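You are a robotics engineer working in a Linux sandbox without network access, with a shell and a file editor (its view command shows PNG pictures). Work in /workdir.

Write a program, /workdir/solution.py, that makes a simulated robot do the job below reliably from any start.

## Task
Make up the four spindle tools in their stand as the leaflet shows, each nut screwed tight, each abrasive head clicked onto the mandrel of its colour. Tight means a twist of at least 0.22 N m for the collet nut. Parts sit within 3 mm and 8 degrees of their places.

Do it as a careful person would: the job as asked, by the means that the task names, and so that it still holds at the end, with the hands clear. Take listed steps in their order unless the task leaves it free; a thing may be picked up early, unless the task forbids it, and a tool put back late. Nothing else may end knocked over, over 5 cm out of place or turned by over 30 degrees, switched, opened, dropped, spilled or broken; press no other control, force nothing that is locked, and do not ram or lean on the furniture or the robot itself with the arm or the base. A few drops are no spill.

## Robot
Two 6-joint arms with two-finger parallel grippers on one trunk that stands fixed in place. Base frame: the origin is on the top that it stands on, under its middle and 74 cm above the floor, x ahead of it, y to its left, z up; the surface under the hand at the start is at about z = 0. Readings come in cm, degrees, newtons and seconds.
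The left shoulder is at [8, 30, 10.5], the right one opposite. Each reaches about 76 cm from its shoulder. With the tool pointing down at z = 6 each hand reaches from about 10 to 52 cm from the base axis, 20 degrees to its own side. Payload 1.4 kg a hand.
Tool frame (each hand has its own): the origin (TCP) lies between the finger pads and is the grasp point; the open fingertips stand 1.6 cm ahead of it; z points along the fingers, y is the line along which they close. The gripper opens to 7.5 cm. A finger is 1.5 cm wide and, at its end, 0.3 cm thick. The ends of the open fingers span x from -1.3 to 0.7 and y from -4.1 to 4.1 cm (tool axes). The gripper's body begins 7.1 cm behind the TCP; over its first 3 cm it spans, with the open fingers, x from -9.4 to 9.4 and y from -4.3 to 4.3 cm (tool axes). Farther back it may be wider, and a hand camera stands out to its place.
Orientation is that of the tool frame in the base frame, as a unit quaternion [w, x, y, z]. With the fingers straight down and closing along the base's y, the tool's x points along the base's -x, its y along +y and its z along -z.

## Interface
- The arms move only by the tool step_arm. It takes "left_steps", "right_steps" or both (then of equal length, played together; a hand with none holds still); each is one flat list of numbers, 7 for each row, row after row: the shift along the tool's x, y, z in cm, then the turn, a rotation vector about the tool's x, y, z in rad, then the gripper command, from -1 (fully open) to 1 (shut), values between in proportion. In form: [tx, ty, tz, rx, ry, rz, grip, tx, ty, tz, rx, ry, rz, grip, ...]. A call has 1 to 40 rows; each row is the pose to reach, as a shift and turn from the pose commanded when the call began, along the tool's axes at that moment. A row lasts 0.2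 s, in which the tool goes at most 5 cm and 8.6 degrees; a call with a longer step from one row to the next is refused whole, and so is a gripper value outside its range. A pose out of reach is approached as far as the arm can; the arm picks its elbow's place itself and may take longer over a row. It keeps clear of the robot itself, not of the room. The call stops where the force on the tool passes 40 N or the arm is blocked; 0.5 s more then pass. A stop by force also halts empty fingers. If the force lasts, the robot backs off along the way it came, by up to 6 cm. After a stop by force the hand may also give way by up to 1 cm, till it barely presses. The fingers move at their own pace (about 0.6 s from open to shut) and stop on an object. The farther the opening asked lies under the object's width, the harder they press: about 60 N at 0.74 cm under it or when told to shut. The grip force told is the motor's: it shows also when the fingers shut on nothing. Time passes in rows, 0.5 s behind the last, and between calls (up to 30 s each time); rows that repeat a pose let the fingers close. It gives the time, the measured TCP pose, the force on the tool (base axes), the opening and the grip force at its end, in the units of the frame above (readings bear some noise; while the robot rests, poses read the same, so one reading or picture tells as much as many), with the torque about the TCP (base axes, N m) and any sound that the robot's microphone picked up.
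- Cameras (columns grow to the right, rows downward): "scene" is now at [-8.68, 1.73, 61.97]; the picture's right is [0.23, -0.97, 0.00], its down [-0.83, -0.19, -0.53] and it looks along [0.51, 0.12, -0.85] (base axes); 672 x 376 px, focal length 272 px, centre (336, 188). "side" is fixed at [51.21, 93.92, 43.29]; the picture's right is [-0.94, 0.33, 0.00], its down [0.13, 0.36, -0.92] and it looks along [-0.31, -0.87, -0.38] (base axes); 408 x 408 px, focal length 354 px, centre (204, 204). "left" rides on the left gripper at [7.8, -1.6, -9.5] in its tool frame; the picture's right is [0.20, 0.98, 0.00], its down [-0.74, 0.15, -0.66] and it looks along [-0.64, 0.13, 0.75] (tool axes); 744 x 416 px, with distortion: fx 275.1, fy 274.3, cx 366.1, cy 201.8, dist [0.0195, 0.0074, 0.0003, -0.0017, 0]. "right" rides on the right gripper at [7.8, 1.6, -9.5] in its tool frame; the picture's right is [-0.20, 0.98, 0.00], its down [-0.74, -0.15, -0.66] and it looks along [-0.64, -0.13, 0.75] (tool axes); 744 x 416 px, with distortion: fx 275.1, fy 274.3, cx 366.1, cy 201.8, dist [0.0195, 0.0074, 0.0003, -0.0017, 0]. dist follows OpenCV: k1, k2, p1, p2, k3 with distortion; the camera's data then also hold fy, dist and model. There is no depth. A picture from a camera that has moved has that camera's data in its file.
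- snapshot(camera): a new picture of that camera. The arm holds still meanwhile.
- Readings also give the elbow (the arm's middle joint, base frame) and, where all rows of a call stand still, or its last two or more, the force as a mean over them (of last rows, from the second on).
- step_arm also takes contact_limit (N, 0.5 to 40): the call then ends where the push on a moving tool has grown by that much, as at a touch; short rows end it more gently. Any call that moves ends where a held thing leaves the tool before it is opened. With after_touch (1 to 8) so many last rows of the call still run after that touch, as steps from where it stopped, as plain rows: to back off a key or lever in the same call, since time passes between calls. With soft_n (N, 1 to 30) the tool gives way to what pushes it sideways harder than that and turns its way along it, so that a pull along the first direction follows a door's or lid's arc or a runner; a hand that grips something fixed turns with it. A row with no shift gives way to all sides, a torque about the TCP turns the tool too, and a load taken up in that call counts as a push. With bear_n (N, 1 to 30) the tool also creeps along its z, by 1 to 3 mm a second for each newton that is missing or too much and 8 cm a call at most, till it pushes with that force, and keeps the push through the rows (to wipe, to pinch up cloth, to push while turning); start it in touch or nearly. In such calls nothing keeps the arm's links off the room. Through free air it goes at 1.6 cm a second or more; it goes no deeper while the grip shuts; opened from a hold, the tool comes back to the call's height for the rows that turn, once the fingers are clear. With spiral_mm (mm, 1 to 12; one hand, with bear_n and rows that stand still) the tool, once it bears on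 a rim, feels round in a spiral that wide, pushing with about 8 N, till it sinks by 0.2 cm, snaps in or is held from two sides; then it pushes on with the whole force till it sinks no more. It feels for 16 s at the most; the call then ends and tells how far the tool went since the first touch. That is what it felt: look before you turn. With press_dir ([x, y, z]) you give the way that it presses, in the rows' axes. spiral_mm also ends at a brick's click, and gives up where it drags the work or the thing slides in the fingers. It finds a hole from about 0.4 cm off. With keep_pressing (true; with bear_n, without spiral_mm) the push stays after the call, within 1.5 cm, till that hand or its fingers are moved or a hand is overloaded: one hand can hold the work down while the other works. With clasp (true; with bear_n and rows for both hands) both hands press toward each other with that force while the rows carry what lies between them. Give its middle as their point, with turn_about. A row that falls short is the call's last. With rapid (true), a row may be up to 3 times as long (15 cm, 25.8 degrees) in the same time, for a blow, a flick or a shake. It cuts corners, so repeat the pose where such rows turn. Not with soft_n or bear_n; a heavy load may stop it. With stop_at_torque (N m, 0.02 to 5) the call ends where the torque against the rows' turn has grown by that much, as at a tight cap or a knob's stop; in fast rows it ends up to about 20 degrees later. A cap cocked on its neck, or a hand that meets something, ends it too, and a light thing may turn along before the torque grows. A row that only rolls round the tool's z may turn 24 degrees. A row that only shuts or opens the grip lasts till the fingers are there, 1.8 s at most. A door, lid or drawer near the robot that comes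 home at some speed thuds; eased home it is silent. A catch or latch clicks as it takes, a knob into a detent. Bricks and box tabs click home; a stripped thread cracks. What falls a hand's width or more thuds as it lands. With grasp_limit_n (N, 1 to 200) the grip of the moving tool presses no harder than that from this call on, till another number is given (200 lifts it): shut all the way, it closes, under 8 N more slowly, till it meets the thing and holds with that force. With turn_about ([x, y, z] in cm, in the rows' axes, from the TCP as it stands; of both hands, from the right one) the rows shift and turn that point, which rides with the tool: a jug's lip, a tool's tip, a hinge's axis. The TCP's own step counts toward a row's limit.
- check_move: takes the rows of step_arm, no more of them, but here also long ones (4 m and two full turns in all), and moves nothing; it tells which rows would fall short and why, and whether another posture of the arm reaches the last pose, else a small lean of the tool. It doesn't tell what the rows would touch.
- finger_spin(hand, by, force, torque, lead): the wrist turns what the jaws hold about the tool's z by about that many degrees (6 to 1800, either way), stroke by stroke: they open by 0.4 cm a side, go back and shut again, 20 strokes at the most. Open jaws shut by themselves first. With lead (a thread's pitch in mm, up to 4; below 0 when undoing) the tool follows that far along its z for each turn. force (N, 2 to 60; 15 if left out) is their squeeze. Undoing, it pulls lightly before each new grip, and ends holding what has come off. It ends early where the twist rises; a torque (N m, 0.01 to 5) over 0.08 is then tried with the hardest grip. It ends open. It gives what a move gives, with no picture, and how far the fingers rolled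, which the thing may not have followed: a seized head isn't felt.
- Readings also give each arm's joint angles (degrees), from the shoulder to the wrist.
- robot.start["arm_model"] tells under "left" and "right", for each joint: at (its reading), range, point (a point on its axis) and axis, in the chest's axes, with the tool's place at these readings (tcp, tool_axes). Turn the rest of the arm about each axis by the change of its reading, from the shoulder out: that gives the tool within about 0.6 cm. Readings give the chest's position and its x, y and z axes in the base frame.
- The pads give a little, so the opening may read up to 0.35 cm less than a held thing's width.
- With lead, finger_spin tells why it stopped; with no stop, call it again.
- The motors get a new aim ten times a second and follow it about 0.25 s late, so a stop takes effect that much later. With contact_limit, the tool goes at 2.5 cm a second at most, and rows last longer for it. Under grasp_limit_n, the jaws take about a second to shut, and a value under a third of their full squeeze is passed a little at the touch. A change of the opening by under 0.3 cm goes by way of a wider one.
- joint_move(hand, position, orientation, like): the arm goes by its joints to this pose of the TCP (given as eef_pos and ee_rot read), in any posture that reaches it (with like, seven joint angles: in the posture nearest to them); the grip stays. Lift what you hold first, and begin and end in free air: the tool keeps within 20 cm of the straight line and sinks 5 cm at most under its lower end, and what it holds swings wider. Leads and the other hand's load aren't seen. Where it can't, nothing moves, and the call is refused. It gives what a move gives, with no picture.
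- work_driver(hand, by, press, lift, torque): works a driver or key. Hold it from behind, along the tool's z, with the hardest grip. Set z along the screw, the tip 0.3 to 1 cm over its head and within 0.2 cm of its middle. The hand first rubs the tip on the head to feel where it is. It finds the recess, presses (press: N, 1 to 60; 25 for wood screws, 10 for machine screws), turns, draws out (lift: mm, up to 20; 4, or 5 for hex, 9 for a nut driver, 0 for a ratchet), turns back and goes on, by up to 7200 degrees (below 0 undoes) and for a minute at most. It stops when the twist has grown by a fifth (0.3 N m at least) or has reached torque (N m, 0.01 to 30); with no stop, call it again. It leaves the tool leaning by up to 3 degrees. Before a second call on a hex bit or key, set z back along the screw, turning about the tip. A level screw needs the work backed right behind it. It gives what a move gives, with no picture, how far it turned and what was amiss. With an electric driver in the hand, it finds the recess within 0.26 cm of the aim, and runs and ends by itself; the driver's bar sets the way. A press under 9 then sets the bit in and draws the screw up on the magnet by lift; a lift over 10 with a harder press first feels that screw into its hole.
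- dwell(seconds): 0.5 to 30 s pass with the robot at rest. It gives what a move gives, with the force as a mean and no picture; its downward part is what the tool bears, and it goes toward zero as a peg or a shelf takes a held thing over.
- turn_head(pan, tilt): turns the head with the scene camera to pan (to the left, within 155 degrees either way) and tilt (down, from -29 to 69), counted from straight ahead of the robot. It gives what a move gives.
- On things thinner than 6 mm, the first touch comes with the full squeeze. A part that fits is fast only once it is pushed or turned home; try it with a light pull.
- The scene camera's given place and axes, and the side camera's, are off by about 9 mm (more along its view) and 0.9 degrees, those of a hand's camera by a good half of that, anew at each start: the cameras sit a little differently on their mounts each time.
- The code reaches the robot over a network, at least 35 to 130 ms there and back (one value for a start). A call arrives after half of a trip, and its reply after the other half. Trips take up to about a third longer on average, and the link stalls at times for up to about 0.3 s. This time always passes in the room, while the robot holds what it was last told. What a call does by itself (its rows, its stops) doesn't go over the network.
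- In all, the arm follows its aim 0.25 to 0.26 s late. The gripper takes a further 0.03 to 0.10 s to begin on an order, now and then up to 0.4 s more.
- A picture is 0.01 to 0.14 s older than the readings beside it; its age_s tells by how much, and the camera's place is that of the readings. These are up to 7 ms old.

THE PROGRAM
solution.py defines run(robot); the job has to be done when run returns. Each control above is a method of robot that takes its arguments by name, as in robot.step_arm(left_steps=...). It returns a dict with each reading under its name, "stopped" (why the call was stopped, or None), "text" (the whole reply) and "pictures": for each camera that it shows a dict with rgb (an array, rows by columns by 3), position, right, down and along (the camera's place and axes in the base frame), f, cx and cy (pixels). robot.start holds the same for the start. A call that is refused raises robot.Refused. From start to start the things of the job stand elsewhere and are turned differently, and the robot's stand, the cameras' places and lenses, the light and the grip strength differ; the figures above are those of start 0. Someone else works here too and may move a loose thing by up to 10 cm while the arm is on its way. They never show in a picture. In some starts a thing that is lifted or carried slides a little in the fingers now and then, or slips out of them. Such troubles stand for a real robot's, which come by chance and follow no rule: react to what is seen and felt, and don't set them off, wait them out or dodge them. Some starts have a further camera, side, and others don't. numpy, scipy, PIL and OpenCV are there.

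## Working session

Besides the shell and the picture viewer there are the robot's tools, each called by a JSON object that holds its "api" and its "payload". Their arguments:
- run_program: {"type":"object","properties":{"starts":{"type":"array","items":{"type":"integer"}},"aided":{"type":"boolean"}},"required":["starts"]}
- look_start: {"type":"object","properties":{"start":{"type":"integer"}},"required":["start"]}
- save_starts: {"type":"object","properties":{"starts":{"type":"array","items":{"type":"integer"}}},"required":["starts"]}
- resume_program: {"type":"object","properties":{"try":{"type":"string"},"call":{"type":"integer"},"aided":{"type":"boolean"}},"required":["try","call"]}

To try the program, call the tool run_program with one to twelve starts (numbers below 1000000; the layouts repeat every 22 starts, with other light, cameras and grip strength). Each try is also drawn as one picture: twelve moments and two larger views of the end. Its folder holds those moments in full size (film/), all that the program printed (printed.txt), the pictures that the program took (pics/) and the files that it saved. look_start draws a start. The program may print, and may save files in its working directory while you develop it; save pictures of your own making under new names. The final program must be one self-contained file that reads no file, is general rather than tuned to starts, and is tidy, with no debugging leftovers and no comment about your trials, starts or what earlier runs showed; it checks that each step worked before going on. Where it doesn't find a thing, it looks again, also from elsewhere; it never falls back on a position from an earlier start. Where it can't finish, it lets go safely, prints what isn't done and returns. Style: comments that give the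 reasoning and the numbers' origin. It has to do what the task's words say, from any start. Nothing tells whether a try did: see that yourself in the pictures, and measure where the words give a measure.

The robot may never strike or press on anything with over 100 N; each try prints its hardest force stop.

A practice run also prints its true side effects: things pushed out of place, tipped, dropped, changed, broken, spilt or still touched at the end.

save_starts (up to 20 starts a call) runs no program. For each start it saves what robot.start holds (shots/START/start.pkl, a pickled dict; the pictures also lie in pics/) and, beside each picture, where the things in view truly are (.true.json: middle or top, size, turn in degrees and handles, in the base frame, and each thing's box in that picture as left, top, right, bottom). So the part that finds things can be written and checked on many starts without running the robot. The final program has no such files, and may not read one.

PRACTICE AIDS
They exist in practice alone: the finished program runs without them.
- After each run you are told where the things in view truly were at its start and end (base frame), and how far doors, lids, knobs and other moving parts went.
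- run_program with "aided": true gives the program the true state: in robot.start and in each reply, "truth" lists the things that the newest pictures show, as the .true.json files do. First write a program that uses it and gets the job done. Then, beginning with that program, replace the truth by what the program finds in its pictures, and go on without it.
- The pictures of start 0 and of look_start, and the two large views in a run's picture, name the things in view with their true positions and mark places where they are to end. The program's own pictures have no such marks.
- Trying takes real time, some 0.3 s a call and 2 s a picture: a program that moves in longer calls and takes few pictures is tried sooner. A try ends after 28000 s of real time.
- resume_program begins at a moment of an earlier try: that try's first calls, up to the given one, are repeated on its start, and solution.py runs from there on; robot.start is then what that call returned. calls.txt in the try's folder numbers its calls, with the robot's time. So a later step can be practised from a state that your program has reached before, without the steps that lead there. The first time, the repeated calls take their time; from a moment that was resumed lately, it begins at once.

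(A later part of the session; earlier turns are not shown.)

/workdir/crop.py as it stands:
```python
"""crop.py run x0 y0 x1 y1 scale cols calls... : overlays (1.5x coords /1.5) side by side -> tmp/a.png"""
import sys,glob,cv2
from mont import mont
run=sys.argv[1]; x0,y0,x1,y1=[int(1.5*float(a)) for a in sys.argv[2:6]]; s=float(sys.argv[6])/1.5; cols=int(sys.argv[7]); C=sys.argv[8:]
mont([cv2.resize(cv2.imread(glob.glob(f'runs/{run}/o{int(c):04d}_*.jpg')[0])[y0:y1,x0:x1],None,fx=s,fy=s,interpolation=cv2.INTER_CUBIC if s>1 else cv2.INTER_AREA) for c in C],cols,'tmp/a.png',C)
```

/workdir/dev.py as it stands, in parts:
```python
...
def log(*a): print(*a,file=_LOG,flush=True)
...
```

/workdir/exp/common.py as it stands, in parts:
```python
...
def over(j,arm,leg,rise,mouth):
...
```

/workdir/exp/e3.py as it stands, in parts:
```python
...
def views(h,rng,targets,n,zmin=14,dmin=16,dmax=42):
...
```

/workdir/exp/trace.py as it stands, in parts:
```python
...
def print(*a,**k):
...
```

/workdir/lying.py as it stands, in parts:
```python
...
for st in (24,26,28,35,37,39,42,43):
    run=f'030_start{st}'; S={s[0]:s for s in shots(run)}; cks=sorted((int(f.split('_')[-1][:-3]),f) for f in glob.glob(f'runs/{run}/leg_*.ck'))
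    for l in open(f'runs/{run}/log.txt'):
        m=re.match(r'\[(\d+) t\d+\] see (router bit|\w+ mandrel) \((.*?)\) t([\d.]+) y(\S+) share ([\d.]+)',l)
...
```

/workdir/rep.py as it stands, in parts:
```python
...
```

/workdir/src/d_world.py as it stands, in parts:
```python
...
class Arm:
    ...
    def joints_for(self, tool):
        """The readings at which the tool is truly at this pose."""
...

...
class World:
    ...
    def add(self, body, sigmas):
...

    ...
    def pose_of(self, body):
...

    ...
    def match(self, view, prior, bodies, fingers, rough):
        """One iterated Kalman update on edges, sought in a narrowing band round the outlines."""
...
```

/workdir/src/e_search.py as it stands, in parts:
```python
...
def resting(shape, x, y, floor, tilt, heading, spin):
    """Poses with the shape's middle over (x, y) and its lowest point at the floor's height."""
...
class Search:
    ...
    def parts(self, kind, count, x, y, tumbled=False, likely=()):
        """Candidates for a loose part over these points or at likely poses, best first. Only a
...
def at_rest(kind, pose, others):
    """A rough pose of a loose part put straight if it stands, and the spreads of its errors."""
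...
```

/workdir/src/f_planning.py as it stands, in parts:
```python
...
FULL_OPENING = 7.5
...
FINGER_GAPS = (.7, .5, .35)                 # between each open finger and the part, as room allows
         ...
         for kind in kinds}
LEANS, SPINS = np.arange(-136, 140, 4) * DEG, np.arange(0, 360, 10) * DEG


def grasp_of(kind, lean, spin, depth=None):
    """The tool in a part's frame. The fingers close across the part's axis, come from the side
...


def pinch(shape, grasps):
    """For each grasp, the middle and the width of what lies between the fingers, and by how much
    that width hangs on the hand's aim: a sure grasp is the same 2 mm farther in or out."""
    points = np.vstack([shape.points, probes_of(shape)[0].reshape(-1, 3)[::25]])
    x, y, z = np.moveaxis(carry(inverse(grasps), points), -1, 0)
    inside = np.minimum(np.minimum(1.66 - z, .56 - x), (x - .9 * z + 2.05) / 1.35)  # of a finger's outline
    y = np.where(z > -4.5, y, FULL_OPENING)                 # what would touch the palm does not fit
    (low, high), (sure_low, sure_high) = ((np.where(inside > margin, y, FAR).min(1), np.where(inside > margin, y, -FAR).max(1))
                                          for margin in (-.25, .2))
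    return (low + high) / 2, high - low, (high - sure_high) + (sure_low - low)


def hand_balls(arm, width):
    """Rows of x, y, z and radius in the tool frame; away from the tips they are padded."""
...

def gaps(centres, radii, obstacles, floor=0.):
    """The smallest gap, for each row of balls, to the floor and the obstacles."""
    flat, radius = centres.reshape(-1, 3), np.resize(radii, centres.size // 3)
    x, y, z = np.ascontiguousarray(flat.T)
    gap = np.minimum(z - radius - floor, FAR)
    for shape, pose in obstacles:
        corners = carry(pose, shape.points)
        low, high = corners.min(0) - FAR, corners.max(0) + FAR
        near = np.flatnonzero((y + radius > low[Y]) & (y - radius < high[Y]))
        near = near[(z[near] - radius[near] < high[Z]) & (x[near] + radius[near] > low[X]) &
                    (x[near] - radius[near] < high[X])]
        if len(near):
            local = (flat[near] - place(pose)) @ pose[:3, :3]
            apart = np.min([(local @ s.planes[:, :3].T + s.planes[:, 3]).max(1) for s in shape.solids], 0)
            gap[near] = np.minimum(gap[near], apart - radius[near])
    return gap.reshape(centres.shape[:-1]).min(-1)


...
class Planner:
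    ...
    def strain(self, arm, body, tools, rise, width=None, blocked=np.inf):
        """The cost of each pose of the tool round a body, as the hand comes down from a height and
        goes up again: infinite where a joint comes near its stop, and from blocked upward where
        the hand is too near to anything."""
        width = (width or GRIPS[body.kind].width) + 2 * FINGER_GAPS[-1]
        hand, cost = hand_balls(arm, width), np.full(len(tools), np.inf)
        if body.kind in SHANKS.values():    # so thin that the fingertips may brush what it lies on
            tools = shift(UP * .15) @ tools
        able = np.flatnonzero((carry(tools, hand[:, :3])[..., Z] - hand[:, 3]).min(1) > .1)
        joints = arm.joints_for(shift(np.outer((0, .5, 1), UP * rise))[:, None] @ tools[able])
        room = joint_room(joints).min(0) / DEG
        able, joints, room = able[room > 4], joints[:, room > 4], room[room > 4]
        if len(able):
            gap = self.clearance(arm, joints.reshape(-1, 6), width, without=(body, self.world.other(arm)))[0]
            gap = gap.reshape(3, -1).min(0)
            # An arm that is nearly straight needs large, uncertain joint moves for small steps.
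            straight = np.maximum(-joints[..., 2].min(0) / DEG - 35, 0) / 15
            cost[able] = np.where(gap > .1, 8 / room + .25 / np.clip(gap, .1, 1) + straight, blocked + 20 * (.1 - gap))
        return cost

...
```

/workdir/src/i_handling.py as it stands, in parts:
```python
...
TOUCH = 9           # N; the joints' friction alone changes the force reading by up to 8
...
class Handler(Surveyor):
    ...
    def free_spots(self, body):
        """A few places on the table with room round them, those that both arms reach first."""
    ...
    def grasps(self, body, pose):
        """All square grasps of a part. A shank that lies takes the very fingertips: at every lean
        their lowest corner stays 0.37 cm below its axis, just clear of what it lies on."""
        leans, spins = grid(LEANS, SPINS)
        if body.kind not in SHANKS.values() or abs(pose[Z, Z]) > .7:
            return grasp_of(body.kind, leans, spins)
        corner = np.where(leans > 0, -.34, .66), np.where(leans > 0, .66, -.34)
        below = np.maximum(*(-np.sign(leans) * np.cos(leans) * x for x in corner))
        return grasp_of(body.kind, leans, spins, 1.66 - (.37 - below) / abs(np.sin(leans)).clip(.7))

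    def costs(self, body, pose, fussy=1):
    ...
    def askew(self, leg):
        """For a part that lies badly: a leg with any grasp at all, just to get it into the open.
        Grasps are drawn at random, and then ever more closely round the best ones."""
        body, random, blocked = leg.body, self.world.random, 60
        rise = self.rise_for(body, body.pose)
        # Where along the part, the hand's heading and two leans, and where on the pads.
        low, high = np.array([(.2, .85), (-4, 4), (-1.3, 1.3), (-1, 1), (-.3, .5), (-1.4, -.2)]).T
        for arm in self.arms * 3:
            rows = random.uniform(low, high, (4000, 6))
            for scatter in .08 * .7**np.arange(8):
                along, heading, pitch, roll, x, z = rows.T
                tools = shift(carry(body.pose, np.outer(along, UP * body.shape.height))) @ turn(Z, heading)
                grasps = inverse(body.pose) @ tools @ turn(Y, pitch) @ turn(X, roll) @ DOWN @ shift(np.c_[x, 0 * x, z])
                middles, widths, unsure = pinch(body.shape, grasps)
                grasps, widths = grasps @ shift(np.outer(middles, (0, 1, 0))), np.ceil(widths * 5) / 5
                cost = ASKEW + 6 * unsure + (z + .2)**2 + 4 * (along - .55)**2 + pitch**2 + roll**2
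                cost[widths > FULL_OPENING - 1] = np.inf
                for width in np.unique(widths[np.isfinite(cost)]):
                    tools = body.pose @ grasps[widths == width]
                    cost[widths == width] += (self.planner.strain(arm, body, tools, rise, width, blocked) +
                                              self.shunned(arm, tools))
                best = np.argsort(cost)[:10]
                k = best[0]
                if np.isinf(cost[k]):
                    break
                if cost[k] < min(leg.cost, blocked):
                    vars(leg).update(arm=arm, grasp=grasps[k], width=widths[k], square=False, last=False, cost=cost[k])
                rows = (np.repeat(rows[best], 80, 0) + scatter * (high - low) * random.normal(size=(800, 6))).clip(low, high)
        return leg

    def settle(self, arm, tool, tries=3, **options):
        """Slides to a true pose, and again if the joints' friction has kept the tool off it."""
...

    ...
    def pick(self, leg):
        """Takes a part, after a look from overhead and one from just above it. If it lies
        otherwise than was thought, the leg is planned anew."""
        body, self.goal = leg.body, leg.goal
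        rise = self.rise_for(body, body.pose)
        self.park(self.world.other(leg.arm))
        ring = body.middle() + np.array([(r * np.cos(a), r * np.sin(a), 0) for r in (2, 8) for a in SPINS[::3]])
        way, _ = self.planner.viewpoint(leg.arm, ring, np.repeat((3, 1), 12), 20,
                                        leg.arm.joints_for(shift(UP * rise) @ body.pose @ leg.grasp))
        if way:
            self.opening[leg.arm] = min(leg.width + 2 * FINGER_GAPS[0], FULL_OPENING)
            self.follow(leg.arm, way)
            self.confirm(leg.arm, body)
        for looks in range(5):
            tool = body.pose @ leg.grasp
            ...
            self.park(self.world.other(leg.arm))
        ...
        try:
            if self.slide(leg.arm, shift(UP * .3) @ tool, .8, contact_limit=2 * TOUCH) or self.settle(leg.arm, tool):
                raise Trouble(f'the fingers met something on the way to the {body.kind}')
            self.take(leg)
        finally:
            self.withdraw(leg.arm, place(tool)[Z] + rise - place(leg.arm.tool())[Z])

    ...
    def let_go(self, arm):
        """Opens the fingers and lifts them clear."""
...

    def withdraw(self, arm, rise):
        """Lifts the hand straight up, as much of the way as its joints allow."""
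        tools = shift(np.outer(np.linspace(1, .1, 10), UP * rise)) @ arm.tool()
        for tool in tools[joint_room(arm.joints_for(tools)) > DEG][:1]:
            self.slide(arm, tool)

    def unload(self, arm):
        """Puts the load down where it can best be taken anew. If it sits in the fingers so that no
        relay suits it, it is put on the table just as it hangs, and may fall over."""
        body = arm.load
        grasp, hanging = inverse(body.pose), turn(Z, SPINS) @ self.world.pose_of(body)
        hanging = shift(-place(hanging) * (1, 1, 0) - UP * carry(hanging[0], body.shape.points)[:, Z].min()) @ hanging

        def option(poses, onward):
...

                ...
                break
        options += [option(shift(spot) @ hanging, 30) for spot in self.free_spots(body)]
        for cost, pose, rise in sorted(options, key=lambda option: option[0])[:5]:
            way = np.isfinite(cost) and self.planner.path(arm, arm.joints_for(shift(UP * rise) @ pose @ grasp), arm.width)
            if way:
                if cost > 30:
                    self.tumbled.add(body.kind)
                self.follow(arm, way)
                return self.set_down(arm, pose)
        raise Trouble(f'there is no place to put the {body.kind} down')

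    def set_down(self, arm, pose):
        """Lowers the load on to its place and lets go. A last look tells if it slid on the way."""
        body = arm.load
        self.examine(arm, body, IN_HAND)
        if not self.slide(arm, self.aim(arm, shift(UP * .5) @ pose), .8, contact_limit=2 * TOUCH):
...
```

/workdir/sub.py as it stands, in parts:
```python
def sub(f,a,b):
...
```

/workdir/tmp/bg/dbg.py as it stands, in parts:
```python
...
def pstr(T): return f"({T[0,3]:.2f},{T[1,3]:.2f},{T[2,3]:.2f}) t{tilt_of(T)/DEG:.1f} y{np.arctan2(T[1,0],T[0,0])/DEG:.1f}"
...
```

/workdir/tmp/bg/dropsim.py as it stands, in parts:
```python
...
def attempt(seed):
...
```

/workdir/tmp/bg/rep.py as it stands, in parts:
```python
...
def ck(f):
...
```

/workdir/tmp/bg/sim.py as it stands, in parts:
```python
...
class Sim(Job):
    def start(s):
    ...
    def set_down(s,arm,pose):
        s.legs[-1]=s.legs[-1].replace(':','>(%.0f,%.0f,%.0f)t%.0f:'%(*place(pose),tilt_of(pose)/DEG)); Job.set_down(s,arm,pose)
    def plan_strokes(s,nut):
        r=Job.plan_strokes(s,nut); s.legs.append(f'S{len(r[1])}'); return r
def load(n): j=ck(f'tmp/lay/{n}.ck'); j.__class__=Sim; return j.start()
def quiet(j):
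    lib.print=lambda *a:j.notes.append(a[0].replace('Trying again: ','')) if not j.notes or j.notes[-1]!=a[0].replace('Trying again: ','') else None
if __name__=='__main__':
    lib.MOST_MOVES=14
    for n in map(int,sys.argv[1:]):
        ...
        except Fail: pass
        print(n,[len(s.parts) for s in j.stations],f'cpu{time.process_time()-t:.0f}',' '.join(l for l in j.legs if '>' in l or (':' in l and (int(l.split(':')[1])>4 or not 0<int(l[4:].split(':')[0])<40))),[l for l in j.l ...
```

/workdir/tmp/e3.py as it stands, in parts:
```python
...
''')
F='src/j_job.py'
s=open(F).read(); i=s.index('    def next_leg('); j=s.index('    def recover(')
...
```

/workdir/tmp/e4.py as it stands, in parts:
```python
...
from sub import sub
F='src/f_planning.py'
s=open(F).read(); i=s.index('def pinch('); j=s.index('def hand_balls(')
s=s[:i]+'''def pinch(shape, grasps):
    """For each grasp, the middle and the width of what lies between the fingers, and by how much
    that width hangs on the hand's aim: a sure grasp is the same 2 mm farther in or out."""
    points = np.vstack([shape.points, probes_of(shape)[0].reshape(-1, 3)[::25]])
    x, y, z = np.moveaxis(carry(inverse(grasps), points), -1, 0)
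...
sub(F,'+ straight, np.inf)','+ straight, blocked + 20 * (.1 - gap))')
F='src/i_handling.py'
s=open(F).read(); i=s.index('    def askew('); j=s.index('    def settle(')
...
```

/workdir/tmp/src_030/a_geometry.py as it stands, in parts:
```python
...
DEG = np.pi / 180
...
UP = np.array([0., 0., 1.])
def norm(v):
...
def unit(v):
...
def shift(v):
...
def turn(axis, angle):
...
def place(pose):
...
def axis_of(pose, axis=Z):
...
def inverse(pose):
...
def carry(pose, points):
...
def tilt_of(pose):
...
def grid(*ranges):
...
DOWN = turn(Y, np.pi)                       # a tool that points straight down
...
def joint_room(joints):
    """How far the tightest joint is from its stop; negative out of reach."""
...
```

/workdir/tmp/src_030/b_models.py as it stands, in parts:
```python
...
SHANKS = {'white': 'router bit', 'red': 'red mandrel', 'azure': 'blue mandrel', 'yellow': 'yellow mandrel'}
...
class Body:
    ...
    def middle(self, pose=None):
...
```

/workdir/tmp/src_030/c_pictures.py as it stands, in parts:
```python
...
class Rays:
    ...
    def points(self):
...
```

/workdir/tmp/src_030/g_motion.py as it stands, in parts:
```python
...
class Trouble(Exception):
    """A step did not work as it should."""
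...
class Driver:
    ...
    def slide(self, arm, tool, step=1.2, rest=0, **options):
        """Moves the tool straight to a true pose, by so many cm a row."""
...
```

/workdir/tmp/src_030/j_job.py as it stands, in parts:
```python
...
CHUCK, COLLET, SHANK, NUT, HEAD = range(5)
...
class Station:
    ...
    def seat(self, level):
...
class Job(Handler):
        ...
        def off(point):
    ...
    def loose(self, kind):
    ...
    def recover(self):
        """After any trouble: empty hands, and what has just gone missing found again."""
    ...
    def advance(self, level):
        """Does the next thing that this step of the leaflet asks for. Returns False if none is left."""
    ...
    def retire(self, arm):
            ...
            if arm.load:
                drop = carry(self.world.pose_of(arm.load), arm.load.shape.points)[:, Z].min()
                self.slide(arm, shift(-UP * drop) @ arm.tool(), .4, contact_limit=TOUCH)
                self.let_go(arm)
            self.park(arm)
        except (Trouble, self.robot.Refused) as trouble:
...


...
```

```bash
cd /workdir; export OMP_NUM_THREADS=1; cat > e1.py <<'E'
from sub import sub
sub('src/i_handling.py','''        corner = np.where(leans > 0, -.34, .66), np.where(leans > 0, .66, -.34)
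        below = np.maximum(*(-np.sign(leans) * np.cos(leans) * x for x in corner))
        return grasp_of(body.kind, leans, spins, 1.66 - (.37 - below) / abs(np.sin(leans)).clip(.7))
''','''        corner = np.outer(-np.sign(leans) * np.cos(leans), (-.34, .66)).max(1)      # the tip's edges, at z = 1.66
        return grasp_of(body.kind, leans, spins, 1.66 - (.37 - corner) / abs(np.sin(leans)).clip(.7))
''')
sub('src/f_planning.py','''def gaps(centres, radii''','''def unrest(shape, grasps, hand):
    """How far from lying flat a part is when it meets the table, in steps of 15 degrees, for each
    grasp and each slant of the hand; infinite where the hand would meet the table first."""
    ups = np.einsum('nij,sj->nsi', grasps[:, :3, :3], SLANTS[:, Z, :3])         # in the part's frame
    tilts, known = np.arccos(ups[..., Z].clip(-1, 1)), np.linspace(0, np.pi, 37)
    lowest = np.interp(tilts, known, (turn(X, known)[:, Z, :3] @ shape.points.T).min(1))
    gap = (ups * place(grasps)[:, None]).sum(-1) - lowest + (SLANTS[:, Z, :3] @ hand[:, :3].T - hand[:, 3]).min(1)
    return np.where(gap > .05, abs(tilts - np.pi / 2) / (15 * DEG), np.inf)


def gaps(centres, radii''')
sub('src/f_planning.py','''LEANS, SPINS = np.arange(-136, 140, 4) * DEG, np.arange(0, 360, 10) * DEG
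''','''LEANS, SPINS = np.arange(-136, 140, 4) * DEG, np.arange(0, 360, 10) * DEG
SLANTS = np.array([turn(Y, pitch * DEG) @ turn(X, roll * DEG) @ DOWN            # of a hand over the table
                   for pitch, roll in zip(*grid(range(-60, 50, 10), range(-30, 31, 15)))])
''')
sub('src/i_handling.py','''                cost[widths > FULL_OPENING - 1] = np.inf
''','''                # A part on its head must come out of this grasp lying; from there it can be righted.
                cost += unrest(body.shape, grasps, hand_balls(arm, body.shape.radius)).min(1).clip(1, 10) - 1
                cost[widths > FULL_OPENING - 1] = np.inf
''')
sub('src/i_handling.py','''        relay suits it, it is put on the table just as it hangs, and may fall over."""
        body = arm.load
        grasp, hanging = inverse(body.pose), turn(Z, SPINS) @ self.world.pose_of(body)
        hanging = shift(-place(hanging) * (1, 1, 0) - UP * carry(hanging[0], body.shape.points)[:, Z].min()) @ hanging
''','''        relay suits it, it is laid on the table as flat as the hand can, and may tip over."""
        body, grasp = arm.load, inverse(arm.load.pose)
''')
sub('src/i_handling.py','''        options += [option(shift(spot) @ hanging, 30) for spot in self.free_spots(body)]
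        for cost, pose, rise in sorted(options, key=lambda option: option[0])[:5]:
''','''        off = unrest(body.shape, grasp[None], hand_balls(arm, arm.width + 2 * FINGER_GAPS[-1]))[0]
        flattest = np.argsort(off)[:min(12, np.isfinite(off).sum())]
        slant, spin = grid(flattest, SPINS[::2])
        lying = turn(Z, spin) @ SLANTS[slant] @ body.pose
        lying = shift(-carry(lying, body.shape.ball[0][None])[:, 0] * (1, 1, 0) -
                      np.outer(carry(lying, body.shape.points)[..., Z].min(1), UP)) @ lying
        options += [option(shift(spot) @ lying, 30 + off[slant]) for spot in self.free_spots(body) if len(slant)]
        for cost, pose, rise in sorted(options, key=lambda option: option[0])[:8]:
''')
sub('src/i_handling.py','''        raise Trouble(f'there is no place to put the {body.kind} down')
''','''        self.tumbled.add(body.kind)
        self.put_off(arm)

    def put_off(self, arm):
        """The last resort: lowers the load where it is till it rests on something, and lets go."""
        drop = carry(self.world.pose_of(arm.load), arm.load.shape.points)[:, Z].min()
        self.lift(arm, -drop, step=.4, contact_limit=TOUCH)
        self.let_go(arm)
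''')
sub('src/i_handling.py','''    def withdraw(self, arm, rise):
        """Lifts the hand straight up, as much of the way as its joints allow."""
        tools = shift(np.outer(np.linspace(1, .1, 10), UP * rise)) @ arm.tool()
        for tool in tools[joint_room(arm.joints_for(tools)) > DEG][:1]:
            self.slide(arm, tool)
''','''    def lift(self, arm, rise, **options):
        """Moves the hand straight up or down, as much of the way as its joints allow."""
        tools = shift(np.outer(np.linspace(1, .1, 10), UP * rise)) @ arm.tool()
        for tool in tools[joint_room(arm.joints_for(tools)) > DEG][:1]:
            self.slide(arm, tool, **options)
''')
sub('src/j_job.py','''                drop = carry(self.world.pose_of(arm.load), arm.load.shape.points)[:, Z].min()
                self.slide(arm, shift(-UP * drop) @ arm.tool(), .4, contact_limit=TOUCH)
                self.let_go(arm)
''','''                self.put_off(arm)
''')
E
python e1.py; sed -i 's/self\.withdraw(/self.lift(/' src/*.py; grep -n 'withdraw' src/* exp/trace.py sim.py; ./build.sh; grep FAIL tmp/drop1.txt | cut -c1-170; ./tr.sh 030_start39 325 345 170
```

```text
FAIL 13 L19 felt bob (32.28,-33.98,0.95) t68.0 y-174.7 stand[ 33. -28.] cpu6  ['no felt bob was found within reach']
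FAIL 22 L16 collet (50.59,-9.39,3.30) t180.0 y-1.5 stand[ 33. -28.] cpu96 colR-158~0>(15,0,3)t180:13 colL-170~0>(13,8,3)t180:13 colL-173~0>(13,8,3)t180:13 colL-174~0>(13,
FAIL 35 L2 collet (41.85,-3.92,3.30) t180.0 y107.5 stand[33. -8.] cpu111 colR-164~0>(21,-6,3)t180:13 colR-172~0>(13,-8,3)t180:13 colR-173~0>(13,-8,3)t180:13 colR-172~0>(1
FAIL 38 L5 red mandrel (42.37,-19.27,0.48) t90.0 y-94.3 stand[ 33. -17.] cpu2  ['no red mandrel was found within reach']
FAIL 41 L14 disc pad (19.10,-2.88,3.00) t180.0 y167.4 stand[28. -2.] cpu135 disR-179~0>(13,-8,3)t180:13 disR-180~0>(13,-8,3)t180:13 disR-175~0>(13,-8,3)t180:13 disR-177~0
FAIL 45 L20 yellow mandrel (34.32,-3.47,0.48) t90.0 y148.5 stand[33.  3.] cpu2  ['no yellow mandrel was found within reach']
FAIL 46 L11 disc pad (19.69,-26.20,3.00) t180.0 y67.3 stand[33. -7.] cpu132 disR-180~0>(21,-11,3)t180:13 disR-179~0>(21,-11,3)t180:13 disR-180~0>(21,-11,3)t180:13 disR177
FAIL 49 L0 collet (35.81,13.43,1.18) t90.0 y114.3 stand[33. 12.] cpu9  ['no collet was found within reach']
FAIL 51 L8 flap wheel (24.84,8.48,3.80) t180.0 y-121.5 stand[33. 17.] cpu110 flaL-178~0>(15,7,4)t180:13 flaL-174~0>(15,7,4)t180:13 flaL-174~0>(15,7,4)t180:13 flaL-173~0>(
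FAIL 54 L6 collet (33.51,3.22,1.20) t90.0 y101.5 stand[33.  2.] cpu9  ['no collet was found within reach']
FAIL 55 L21 disc pad (36.10,-13.77,3.00) t180.0 y-167.5 stand[33. -8.] cpu9  ['no disc pad was found within reach']
FAIL 58 L11 collet (23.75,6.74,3.30) t180.0 y-128.6 stand[33. -7.] cpu107 colL-171~0>(13,9,3)t180:13 colL-173~0>(13,9,3)t180:13 colL-172~0>(13,9,3)t180:13 colL-173~0>(13,
FAIL 61 L9 collet (40.95,5.84,3.30) t180.0 y59.3 stand[28. 13.] cpu96 colL-164~0>(13,9,3)t180:13 colL-172~0>(13,9,3)t180:13 colL-171~0>(13,9,3)t180:13 colL-171~0>(13,9,3)
FAIL 63 L10 yellow mandrel (42.29,7.47,0.48) t90.0 y60.3 stand[33. 12.] cpu2  ['no yellow mandrel was found within reach']
FAIL 67 L17 red mandrel (44.57,-31.72,0.48) t90.0 y52.5 stand[ 33. -17.] cpu1  ['no red mandrel was found within reach']
FAIL 72 L20 disc pad (16.06,-40.79,3.00) t180.0 y104.8 stand[33.  3.] cpu107 disR-180~0>(15,-7,3)t180:13 disR180~0>(15,-7,3)t180:13 disR-177~0>(15,-7,3)t180:13 disR-180~0
FAIL 78 L16 router bit (31.33,-47.45,0.48) t90.0 y-75.3 stand[ 33. -28.] cpu1  ['no router bit was found within reach']
FAIL 94 L0 collet (42.73,24.53,3.30) t180.0 y35.2 stand[33. 12.] cpu90 colL-171~0>(21,4,3)t180:13 colL-174~0>(21,4,3)t180:13 colL-172~0>(21,4,3)t180:13 colL-173~0>(21,4,3
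FAIL 101 L6 flap wheel (35.54,3.61,3.80) t180.0 y150.6 stand[33.  2.] cpu10  ['no flap wheel was found within reach']
FAIL 104 L15 disc pad (36.26,3.75,3.00) t180.0 y-107.5 stand[28.  3.] cpu147 disL161~0>(19,13,3)t180:13 disL-180~0>(13,9,3)t180:13 disL179~0>(13,9,3)t180:13 disL-180~0>(1
FAIL 106 L12 disc pad (27.72,-21.87,3.00) t180.0 y36.0 stand[33. 22.] cpu97 disR-180~0>(13,-8,3)t180:13 disR-179~0>(13,-8,3)t180:13 disR179~0>(19,-14,3)t180:13 disR-180~0
FAIL 108 L0 disc pad (45.76,8.68,3.00) t180.0 y-0.0 stand[33. 12.] cpu106 disL174~0>(21,4,3)t180:13 disL-180~0>(13,8,3)t180:13 disL-177~0>(13,8,3)t180:13 disL-179~0>(13,8
FAIL 118 L8 flap wheel (24.55,17.74,3.80) t180.0 y-41.7 stand[33. 17.] cpu103 flaL175~0>(15,7,4)t180:13 flaL-174~0>(15,7,4)t180:13 flaL-173~0>(15,7,4)t180:13 flaL-173~0>(
FAIL 120 L7 disc pad (43.83,-33.98,3.00) t180.0 y86.5 stand[ 33. -17.] cpu106 disR-178~0>(15,-7,3)t180:13 disR180~0>(15,-7,3)t180:13 disR180~0>(15,-7,3)t180:13 disL-178~0
FAIL 129 L12 collet (30.62,21.98,1.17) t90.0 y98.0 stand[33. 22.] cpu9  ['no collet was found within reach']
FAIL 134 L17 disc pad (39.84,-25.27,3.00) t180.0 y-6.0 stand[ 33. -17.] cpu123 disR178~0>(15,-7,3)t180:14 disR180~0>(15,-7,3)t180:13 disR180~0>(15,-7,3)t180:13 disL-172~0
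FAIL 139 L9 router bit (30.40,-16.11,0.48) t90.0 y2.3 stand[28. 13.] cpu2  ['no router bit was found within reach']
FAIL 154 L6 red mandrel (27.08,-12.23,0.48) t90.0 y-64.5 stand[33.  2.] cpu1  ['no red mandrel was found within reach']
[326 t659] stock taken; missing {}
[326 t659] leg router bit (42.21,-31.39,0.52) t90.9 y-159.1 left lean-136 cost inf 
[326 t659] leg blue mandrel (37.89,-42.26,0.46) t46.6 y-39.7 right lean-24 cost 3.8 
[329 t671] see blue mandrel (37.69,-41.94,0.44) t47.3 y-36.0 share 0.86
[329 t671] leg blue mandrel (37.69,-41.94,0.44) t47.3 y-36.0 right lean-36 cost 4.2 
[332 t674] see blue mandrel (37.70,-41.98,0.40) t48.4 y-36.3 share 0.97
TROUBLE [338] the fingers did not shut on the blue mandrel
[339 t683] leg router bit (42.19,-31.38,0.54) t90.0 y-159.0 left lean-136 cost inf 
[339 t683] leg blue mandrel (37.70,-41.98,0.40) t48.4 y-36.3 right lean-48 cost 5.6 
[339 t683] leg yellow mandrel (32.58,-44.81,0.42) t0.1 y0.0 right lean16 cost 4.2 
[339 t683] leg router bit (42.19,-31.38,0.54) t90.0 y-159.0 right lean-88 cost 13.4 RELAY
[339 t683] leg blue mandrel (37.70,-41.98,0.40) t48.4 y-36.3 right lean-48 cost 5.6 
[341 t688] see blue mandrel (37.70,-41.98,0.40) t48.4 y-36.3 share 0.1
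[341 t688] LOSE blue mandrel (37.70,-41.98,0.40) t48.4 y-36.3
  search blue mandrel 0s (38,-41,3.8) t95 g19 m2.4 s0.83 | (31,-42,3.8) t89 g17 m2.2 s0.70 | (33,-41,0.4) t30 g5 m1.3 s0.57 | (33,-44,10.8) t162 g5 m1.3 s0.46 | (33,-41,0
[341 t688] stock taken; missing {}
TROUBLE [341] the blue mandrel is not where it was
[341 t688] leg router bit (42.18,-31.38,0.54) t89.9 y-159.0 left lean-136 cost inf 
[341 t688] leg blue mandrel (37.86,-41.13,3.83) t94.6 y92.4 left lean-136 cost inf 
[341 t688] leg yellow mandrel (32.58,-44.81,0.42) t0.1 y0.0 right lean12 cost 2.8 
[343 t697] see yellow mandrel (32.55,-45.05,0.46) t1.2 y0.0 share 0.82
[345 t698] see yellow mandrel (32.44,-45.04,0.46) t1.9 y0.0 share 0.89
```

```bash
cd /workdir; export OMP_NUM_THREADS=1; cat > e1.py <<'E'
from sub import sub
sub('src/f_planning.py','''def unrest(shape, grasps, hand):
    """How far from lying flat a part is when it meets the table, in steps of 15 degrees, for each
    grasp and each slant of the hand; infinite where the hand would meet the table first."""
''','''def landing_tilts(shape, grasps, hand):
    """How a held part is tilted when it meets the table, for each grasp and each slant of the
    hand; infinite where the hand would meet the table first."""
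''')
sub('src/f_planning.py','''    return np.where(gap > .05, abs(tilts - np.pi / 2) / (15 * DEG), np.inf)
''','''    return np.where(gap > .05, tilts, np.inf)
''')
sub('src/i_handling.py','''                cost += unrest(body.shape, grasps, hand_balls(arm, body.shape.radius)).min(1).clip(1, 10) - 1
''','''                tilts = landing_tilts(body.shape, grasps, hand_balls(arm, 2 * body.shape.radius)).min(1)
                cost += (tilts / DEG - 95).clip(0, 90) / 8
''')
sub('src/i_handling.py','''        off = unrest(body.shape, grasp[None], hand_balls(arm, arm.width + 2 * FINGER_GAPS[-1]))[0]
''','''        tilts = landing_tilts(body.shape, grasp[None], hand_balls(arm, arm.width + 2 * FINGER_GAPS[-1]))[0]
        off = abs(tilts / DEG - 90) / 8
''')
sub('sim.py','''Job.set_down(s,arm,pose)
''','''Job.set_down(s,arm,pose)
        b=s.leg.body; t=tilt_of(b.pose)/DEG
        if t>9 and b.kind not in SHANKS.values() and b.kind!='chuck':   # topples
            t2={'collet':0 if t<25 else 77 if t<80 else 90 if t<140 else 180,'nut':0 if t<55 else 90 if t<115 else 180,'flap wheel':0 if t<22 else 51 if t<68 else 90 if t<120 else 180,
                'felt bob':0 if t<20 else 68 if t<72 else 90 if t<110 else 118,'disc pad':0 if t<24 else 57 if t<106 else 180}[b.kind]
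            if abs(t2-t)>2:
                h=np.arctan2(b.pose[Y,Z],b.pose[X,Z]); m=b.middle(); b.pose=resting(b.shape,m[0],m[1],carry(b.pose,b.shape.points)[:,Z].min().clip(0),t2*DEG,h,h); s.legs[-1]+=f'!{t2}'
''')
E
python e1.py; ./build.sh; cat >> dropsim.py <<'E'
E
cat > ds.py <<'E'
from dropsim import *
for seed in map(int,sys.argv[1:]):
    try: attempt(seed)
    except Exception: print('CRASH',seed,traceback.format_exc()[-600:],flush=True)
E
(timeout 500 python ds.py 22 41 51 38 45 63 67 58 > tmp/ds1.txt &) ; timeout 500 python ds.py 35 46 118 78 139 154 134 > tmp/ds2.txt; sleep 20; cut -c1-330 tmp/ds1.txt tmp/ds2.txt
```

```text
OK   22 L16 collet (50.59,-9.39,3.30) t180.0 y-1.5 stand[ 33. -28.] cpu8 colR146~0>(23,17,2)t106:13!90 colL56:4 []
OK   41 L14 disc pad (19.10,-2.88,3.00) t180.0 y167.4 stand[28. -2.] cpu15 disL149~0>(30,27,8)t90:13!57 disR24:7 []
OK   51 L8 flap wheel (24.84,8.48,3.80) t180.0 y-121.5 stand[33. 17.] cpu21 flaL149~0>(34,45,7)t90:13 flaL76>(36,45,5)t0:10 flaL16:1 []
OK   38 L5 red mandrel (42.37,-19.27,0.48) t90.0 y-94.3 stand[ 33. -17.] cpu17 redR-89~51>(13,4,0)t90:29 redR-44:5 []
FAIL 45 L20 yellow mandrel (34.32,-3.47,0.48) t90.0 y148.5 stand[33.  3.] cpu6  ['no yellow mandrel was found within reach']
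OK   63 L10 yellow mandrel (42.29,7.47,0.48) t90.0 y60.3 stand[33. 12.] cpu20 yelL-87~0>(9,7,0)t90:15 yelL68:4 []
OK   35 L2 collet (41.85,-3.92,3.30) t180.0 y107.5 stand[33. -8.] cpu11 colL146~0>(35,21,6)t90:13 colR-24:4 []
OK   46 L11 disc pad (19.69,-26.20,3.00) t180.0 y67.3 stand[33. -7.] cpu14 disL-135~1>(37,21,8)t90:14!57 disR16:3 []
OK   118 L8 flap wheel (24.55,17.74,3.80) t180.0 y-41.7 stand[33. 17.] cpu23 flaL149~0>(34,45,7)t90:13 flaL76>(36,45,5)t0:10 flaL16:1 []
CRASH 78 ^^^^^^^^^^^^
  File "/workdir/sim.py", line 28, in mount
    s.leg=leg; return Job.mount(s,station,leg)
                      ~~~~~~~~~^^^^^^^^^^^^^^^
  File "/workdir/lib.py", line 2177, in mount
    self.pick(leg)
    ~~~~~~~~~^^^^^
  File "/workdir/lib.py", line 1922, in pick
    self.confirm(leg.arm, body)
    ~~~~~~~~~~~~^^^^^^^^^^^^^^^
  File "/workdir/lib.py", line 1907, in confirm
    if body.kind == 'router bit' and body.kind in self.tumbled and self.views[-1].fitted:
                                                                   ~~~~~~~~~~^^^^
IndexError: list index out of range

CRASH 139 ^^^^^^^^^^^^
  File "/workdir/sim.py", line 28, in mount
    s.leg=leg; return Job.mount(s,station,leg)
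                      ~~~~~~~~~^^^^^^^^^^^^^^^
  File "/workdir/lib.py", line 2177, in mount
    self.pick(leg)
    ~~~~~~~~~^^^^^
  File "/workdir/lib.py", line 1922, in pick
    self.confirm(leg.arm, body)
    ~~~~~~~~~~~~^^^^^^^^^^^^^^^
  File "/workdir/lib.py", line 1907, in confirm
    if body.kind == 'router bit' and body.kind in self.tumbled and self.views[-1].fitted:
                                                                   ~~~~~~~~~~^^^^
IndexError: list index out of range

OK   154 L6 red mandrel (27.08,-12.23,0.48) t90.0 y-64.5 stand[33.  2.] cpu1 redR-64:7 []
OK   134 L17 disc pad (39.84,-25.27,3.00) t180.0 y-6.0 stand[ 33. -17.] cpu20 disR149~0>(37,9,8)t90:14!57 disL-16>(15,1,0)t0:6 disR16:1 []
```

```bash
cd /workdir; export OMP_NUM_THREADS=1; cat tmp/ds1.txt | tail -2 | cut -c1-250; python crop.py 030_start39 200 0 560 300 1.6 2 332 341; cat > a_tmp.py <<'E'
from rep import *
calls=pickle.load(open('runs/030_start39/calls.pkl','rb'))
for n in range(331,340):
    name,k,r=calls[n-1]
    if name=='step_arm': print(n,len(k['right_steps'])//7,{a:b for a,b in k.items() if 'steps' not in a and a!='press_dir'},r['right_eef_pos'],r['right_gripper_width'],r['right_contact_force'],np.round(k['right_steps'][-7:],2))
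E
python a_tmp.py
```

```text
OK   67 L17 red mandrel (44.57,-31.72,0.48) t90.0 y52.5 stand[ 33. -17.] cpu10 redR-100>(9,9,0)t90:12 redL68:4 []
OK   58 L11 collet (23.75,6.74,3.30) t180.0 y-128.6 stand[33. -7.] cpu10 colL146~0>(20,-10,2)t106:13!90 colR92:6 []
331 2 {} [32.5, -43.91, 10.94] 1.99 [0.8, 1.8, 2.5] [ 1.97  5.61  5.19 -0.06  0.01  0.01  0.47]
333 6 {'contact_limit': 18} [33.45, -44.49, 7.85] 1.96 [0.3, -0.1, 6.8] [ 0.05  2.69  3.18  0.   -0.02  0.01  0.47]
334 2 {} [33.43, -44.53, 7.57] 1.95 [2.7, -1.2, 8.2] [ 0.09  1.74  0.23 -0.06 -0.    0.01  0.47]
335 2 {} [33.32, -44.43, 7.43] 1.92 [0.5, -4.5, 8.4] [ 0.04  1.54  0.02 -0.06 -0.    0.    0.47]
336 2 {} [33.23, -44.37, 7.34] 1.91 [5.1, -5.2, 12.1] [ 0.06  1.34  0.04 -0.05 -0.    0.01  0.47]
337 2 {} [32.66, -44.1, 6.67] 0.0 [3.0, -2.0, 7.5] [-0.  0.  0.  0. -0. -0.  1.]
338 2 {} [33.32, -44.28, 7.32] 1.91 [3.9, -4.8, 12.6] [-0.    0.   -0.    0.   -0.    0.    0.47]
339 3 {} [30.6, -42.89, 7.19] 1.99 [0.6, 0.4, -2.8] [-0.09 -2.38 -2.5  -0.    0.   -0.    0.47]
```

View /workdir/tmp/a.png

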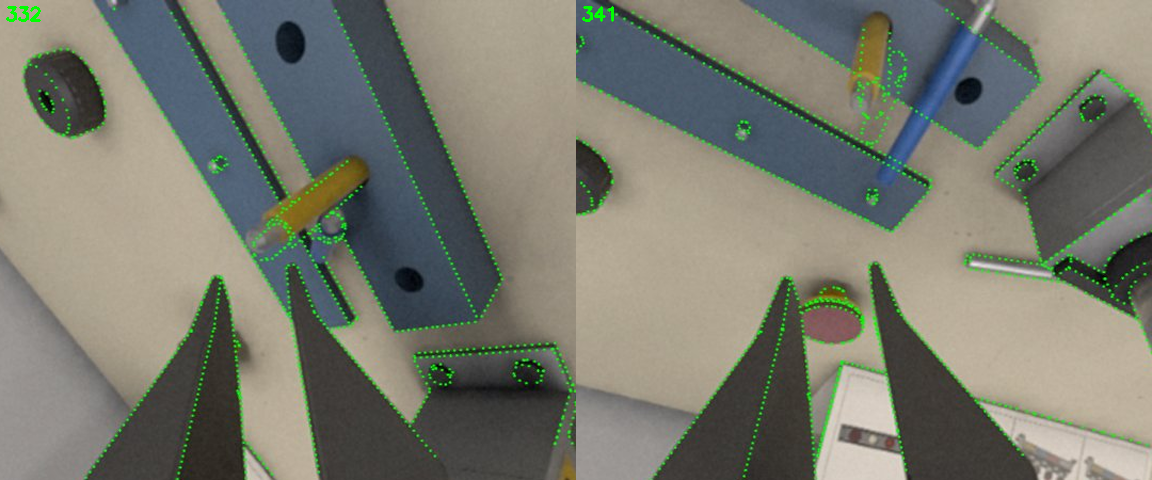

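```bash
cd /workdir; export OMP_NUM_THREADS=1; cat > e1.py <<'E'
from sub import sub
sub('src/f_planning.py','''def pinch(shape, grasps):''','''def backed_off(tools, distance):
    """The tool moved up as steeply as it can within the plane of its fingers, so that neither
    of them sweeps the part between them."""
    closing = axis_of(tools, Y)
    return shift(np.multiply.outer(distance, unit(UP - closing * closing[..., Z:]))) @ tools


def pinch(shape, grasps):''')
sub('src/f_planning.py','''arm.joints_for(shift(np.outer((0, .5, 1), UP * rise))[:, None] @ tools[able])''','''arm.joints_for(backed_off(tools[able], np.linspace(0, rise, 3)))''')
sub('src/i_handling.py','''                                        leg.arm.joints_for(shift(UP * rise) @ body.pose @ leg.grasp))''','''                                        leg.arm.joints_for(backed_off(body.pose @ leg.grasp, rise)))''')
sub('src/i_handling.py','''leg.arm.joints_for(shift(UP * rise) @ body.pose @ leg.grasp))
            self.confirm''','''leg.arm.joints_for(backed_off(body.pose @ leg.grasp, rise)))
            self.confirm''')
sub('src/i_handling.py','''            if self.slide(leg.arm, shift(UP * .3) @ tool, .8, contact_limit=2 * TOUCH) or self.settle(leg.arm, tool):
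''','''            stopped = self.slide(leg.arm, backed_off(tool, .3), .8, contact_limit=2 * TOUCH) or self.settle(leg.arm, tool)
            if stopped or norm(place(leg.arm.tool() - tool)) > .6:
''')
sub('src/i_handling.py','''            self.lift(leg.arm, place(tool)[Z] + rise - place(leg.arm.tool())[Z])''','''            self.lift(leg.arm, rise - place(leg.arm.tool() - tool)[Z])''')
sub('src/i_handling.py','''        """Moves the hand straight up or down, as much of the way as its joints allow."""
        tools = shift(np.outer(np.linspace(1, .1, 10), UP * rise)) @ arm.tool()
''','''        """Moves the hand up or down, as much of the way as its joints allow."""
        tools = backed_off(arm.tool(), np.linspace(1, .1, 10) * rise)
''')
sub('src/i_handling.py','''arm.joints_for(shift(UP * rise) @ pose @ grasp), arm.width)''','''arm.joints_for(backed_off(pose @ grasp, rise)), arm.width)''')
sub('src/i_handling.py','''        if body.kind == 'router bit' and body.kind in self.tumbled and self.views[-1].fitted:
''','''        if body.kind == 'router bit' and body.kind in self.tumbled and share:
''')
E
python e1.py; ./build.sh; cat > realdrops.py <<'E'
"""Plans, offline, the recovery of the parts as they really lay after the drops of a run."""
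from sim import *
import re
def case(run,n,kind):
    for m,f in sorted((int(f.split('_')[-1][:-3]),f) for f in glob.glob(f'runs/{run}/leg_*.ck')):
        if m<=n: continue
        j=ck(f); st=j.stations; j.__class__=Sim; j.start(); j.stations=st; quiet(j); j.failed=[]
        B=j.loose(kind)
        if not B: continue
        b=max(B,key=lambda b:j.world.bodies.index(b))
        b.pose=at_rest(kind,b.pose,j.world.bodies)[0] if tilt_of(b.pose)>.7 else b.pose
        s=next(s for s in j.stations if s.kinds[len(s.parts):][:1]==[kind]); level=len(s.parts)
        for o in j.stations:    # the others of this step are done first
            if o is not s and len(o.parts)==level<len(o.kinds):
                L=[x for x in j.loose(o.kinds[level]) if x is not b]
                if L: L[0].pose=o.seat(level); o.parts.append(L[0]); j.fast.append(L[0]); o.tight=level>=NUT
        return j,b,s,level
if __name__=='__main__':
  for run in sys.argv[1:]:
    for l in open(f'runs/{run}/log.txt'):
        m=re.match(r'\[(\d+) t\d+\] INJECT DROP ([a-z ]+) \(',l)
        if not m or m[2] in('chuck','nut'): continue
        c=case(run,int(m[1]),m[2])
        if not c: print('LOST',run,m[1],m[2]); continue
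        j,b,st,level=c; txt=f'{run[-2:]}:{m[1]} {b.kind} {pstr(b.pose)} stand{place(j.stand.pose)[:2].round()}'; t=time.process_time()
        for _ in range(6):
            try:
                j.recover()
                if len(st.parts)>level or not j.advance(level): break
            except Stuck as e: j.notes.append(str(e)); break
            except Trouble as e: j.notes.append(str(e))
        print('OK  ' if len(st.parts)>level else 'FAIL',txt,f'cpu{time.process_time()-t:.0f}',' '.join(j.legs),j.notes[:3],flush=True)
E
(timeout 550 python realdrops.py 030_start{24,26,28,35} > tmp/ds1.txt 2>&1 &) ; timeout 550 python realdrops.py 030_start{37,39,42,43} > tmp/ds2.txt 2>&1; sleep 30; cut -c1-230 tmp/ds1.txt tmp/ds2.txt
```

```text
OK   24:261 router bit (34.37,-47.02,0.45) t83.5 y56.4 stand[33. -7.] cpu0 rouR60:3 []
OK   24:302 blue mandrel (43.93,-33.37,1.27) t90.0 y-173.7 stand[33. -7.] cpu0 bluR-48:4 []
OK   24:323 yellow mandrel (41.31,-32.79,0.78) t81.0 y137.0 stand[33. -7.] cpu1 yelR-40:4 []
LOST 030_start24 500 flap wheel
OK   24:607 disc pad (50.69,-12.51,3.24) t177.2 y-51.1 stand[33. -7.] cpu17 disR148~2>(37,19,8)t90:13!57 disL-16>(15,1,0)t0:6 disR20:1 []
OK   24:718 felt bob (29.55,9.36,1.65) t90.9 y-37.1 stand[33. -7.] cpu22 felR70~71>(12,-11,2)t90:13 felL-40>(25,-1,0)t0:8 felR20:2 []
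OK   26:167 collet (31.52,63.68,3.30) t178.2 y-120.3 stand[33. 23.] cpu6 colL146~1>(34,50,6)t90:13 colL84:7 []
OK   26:275 router bit (32.05,4.74,0.49) t90.0 y-0.7 stand[33. 23.] cpu6 rouL92>(27,8,0)t90:12 rouL68:5 []
OK   26:316 blue mandrel (19.30,-11.56,0.49) t90.0 y-10.4 stand[33. 23.] cpu5 bluR108>(23,-16,0)t90:23 bluR64:4 []
OK   28:208 collet (48.72,26.68,1.12) t90.0 y8.0 stand[33.  3.] cpu0 colL72:5 []
OK   28:306 red mandrel (17.91,22.79,0.49) t90.0 y-9.1 stand[33.  3.] cpu9 redL94~0>(23,20,0)t90:15 redL64:4 []
OK   28:749 felt bob (62.16,-51.32,1.56) t87.0 y89.6 stand[33.  3.] cpu19 felR132~29>(22,-14,2)t90:13 felL-40>(23,5,0)t0:8 felR20:2 []
OK   35:210 collet (21.92,65.61,1.15) t90.8 y153.6 stand[33. 23.] cpu0 colL-44:5 []
OK   35:292 router bit (37.42,16.76,0.49) t90.0 y-68.7 stand[33. 23.] cpu1 rouR68:7 []
OK   35:493 flap wheel (48.76,9.12,0.00) t0.0 y144.0 stand[33. 23.] cpu1 flaL20:2 []
OK   35:537 felt bob (5.85,6.70,1.58) t89.0 y7.7 stand[33. 23.] cpu20 felL-102~75>(39,50,7)t90:13 felL-32>(15,1,0)t0:7 felL20:2 []
OK   35:640 disc pad (53.75,9.10,3.13) t179.1 y-19.6 stand[33. 23.] cpu11 disL-134~1>(37,49,8)t90:14!57 disL24:4 []
OK   37:379 router bit (33.16,-16.36,0.00) t0.0 y-94.8 stand[28.  2.] cpu0 rouL32:2 []
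OK   37:426 red mandrel (24.14,3.08,7.19) t90.0 y-8.6 stand[28.  2.] cpu4 redR72:13 []
OK   37:451 blue mandrel (35.69,-14.74,0.49) t90.0 y-160.3 stand[28.  2.] cpu7 bluR-88>(13,-4,0)t90:11 bluR64:5 []
OK   37:471 yellow mandrel (32.46,-20.47,0.49) t90.0 y-94.3 stand[28.  2.] cpu0 yelR-44:5 []
OK   39:194 collet (46.01,-2.32,3.55) t177.2 y-99.2 stand[ 33. -18.] cpu14 colR146~0>(35,9,6)t90:13 colL56:5 []
OK   39:276 router bit (42.13,-31.57,0.49) t90.0 y110.6 stand[ 33. -17.] cpu3 rouR-68:8 []
OK   39:316 blue mandrel (37.89,-42.26,0.46) t46.6 y-170.0 stand[ 33. -17.] cpu0 bluR16:2 []
OK   42:212 collet (48.39,11.35,1.31) t92.5 y10.6 stand[33.  3.] cpu12 colL108>(20,14,1)t90:10 colL60:5 []
OK   42:343 blue mandrel (40.30,-20.42,0.48) t69.7 y-173.7 stand[33.  3.] cpu14 bluR-58~0>(23,0,0)t78:13 bluL60:3 []
OK   43:268 router bit (39.91,-21.70,0.49) t90.0 y86.5 stand[33. -8.] cpu0 rouL-40:6 []
OK   43:330 yellow mandrel (36.67,-28.44,0.49) t90.0 y157.6 stand[33. -8.] cpu0 yelR-44:6 []
OK   43:454 flap wheel (38.87,9.11,3.83) t176.9 y-124.1 stand[33. -8.] cpu36 flaL-144~5>(19,-8,3)t104:15!90 flaR108>(12,-9,2)t90:13 flaL-40>(21,-8,0)t0:8 flaR20:2 []
OK   43:488 felt bob (37.29,-21.81,1.60) t88.1 y-162.0 stand[33. -8.] cpu21 felR-115~68>(12,-10,2)t90:15 felL-40>(21,-8,0)t0:8 felR20:2 []
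```

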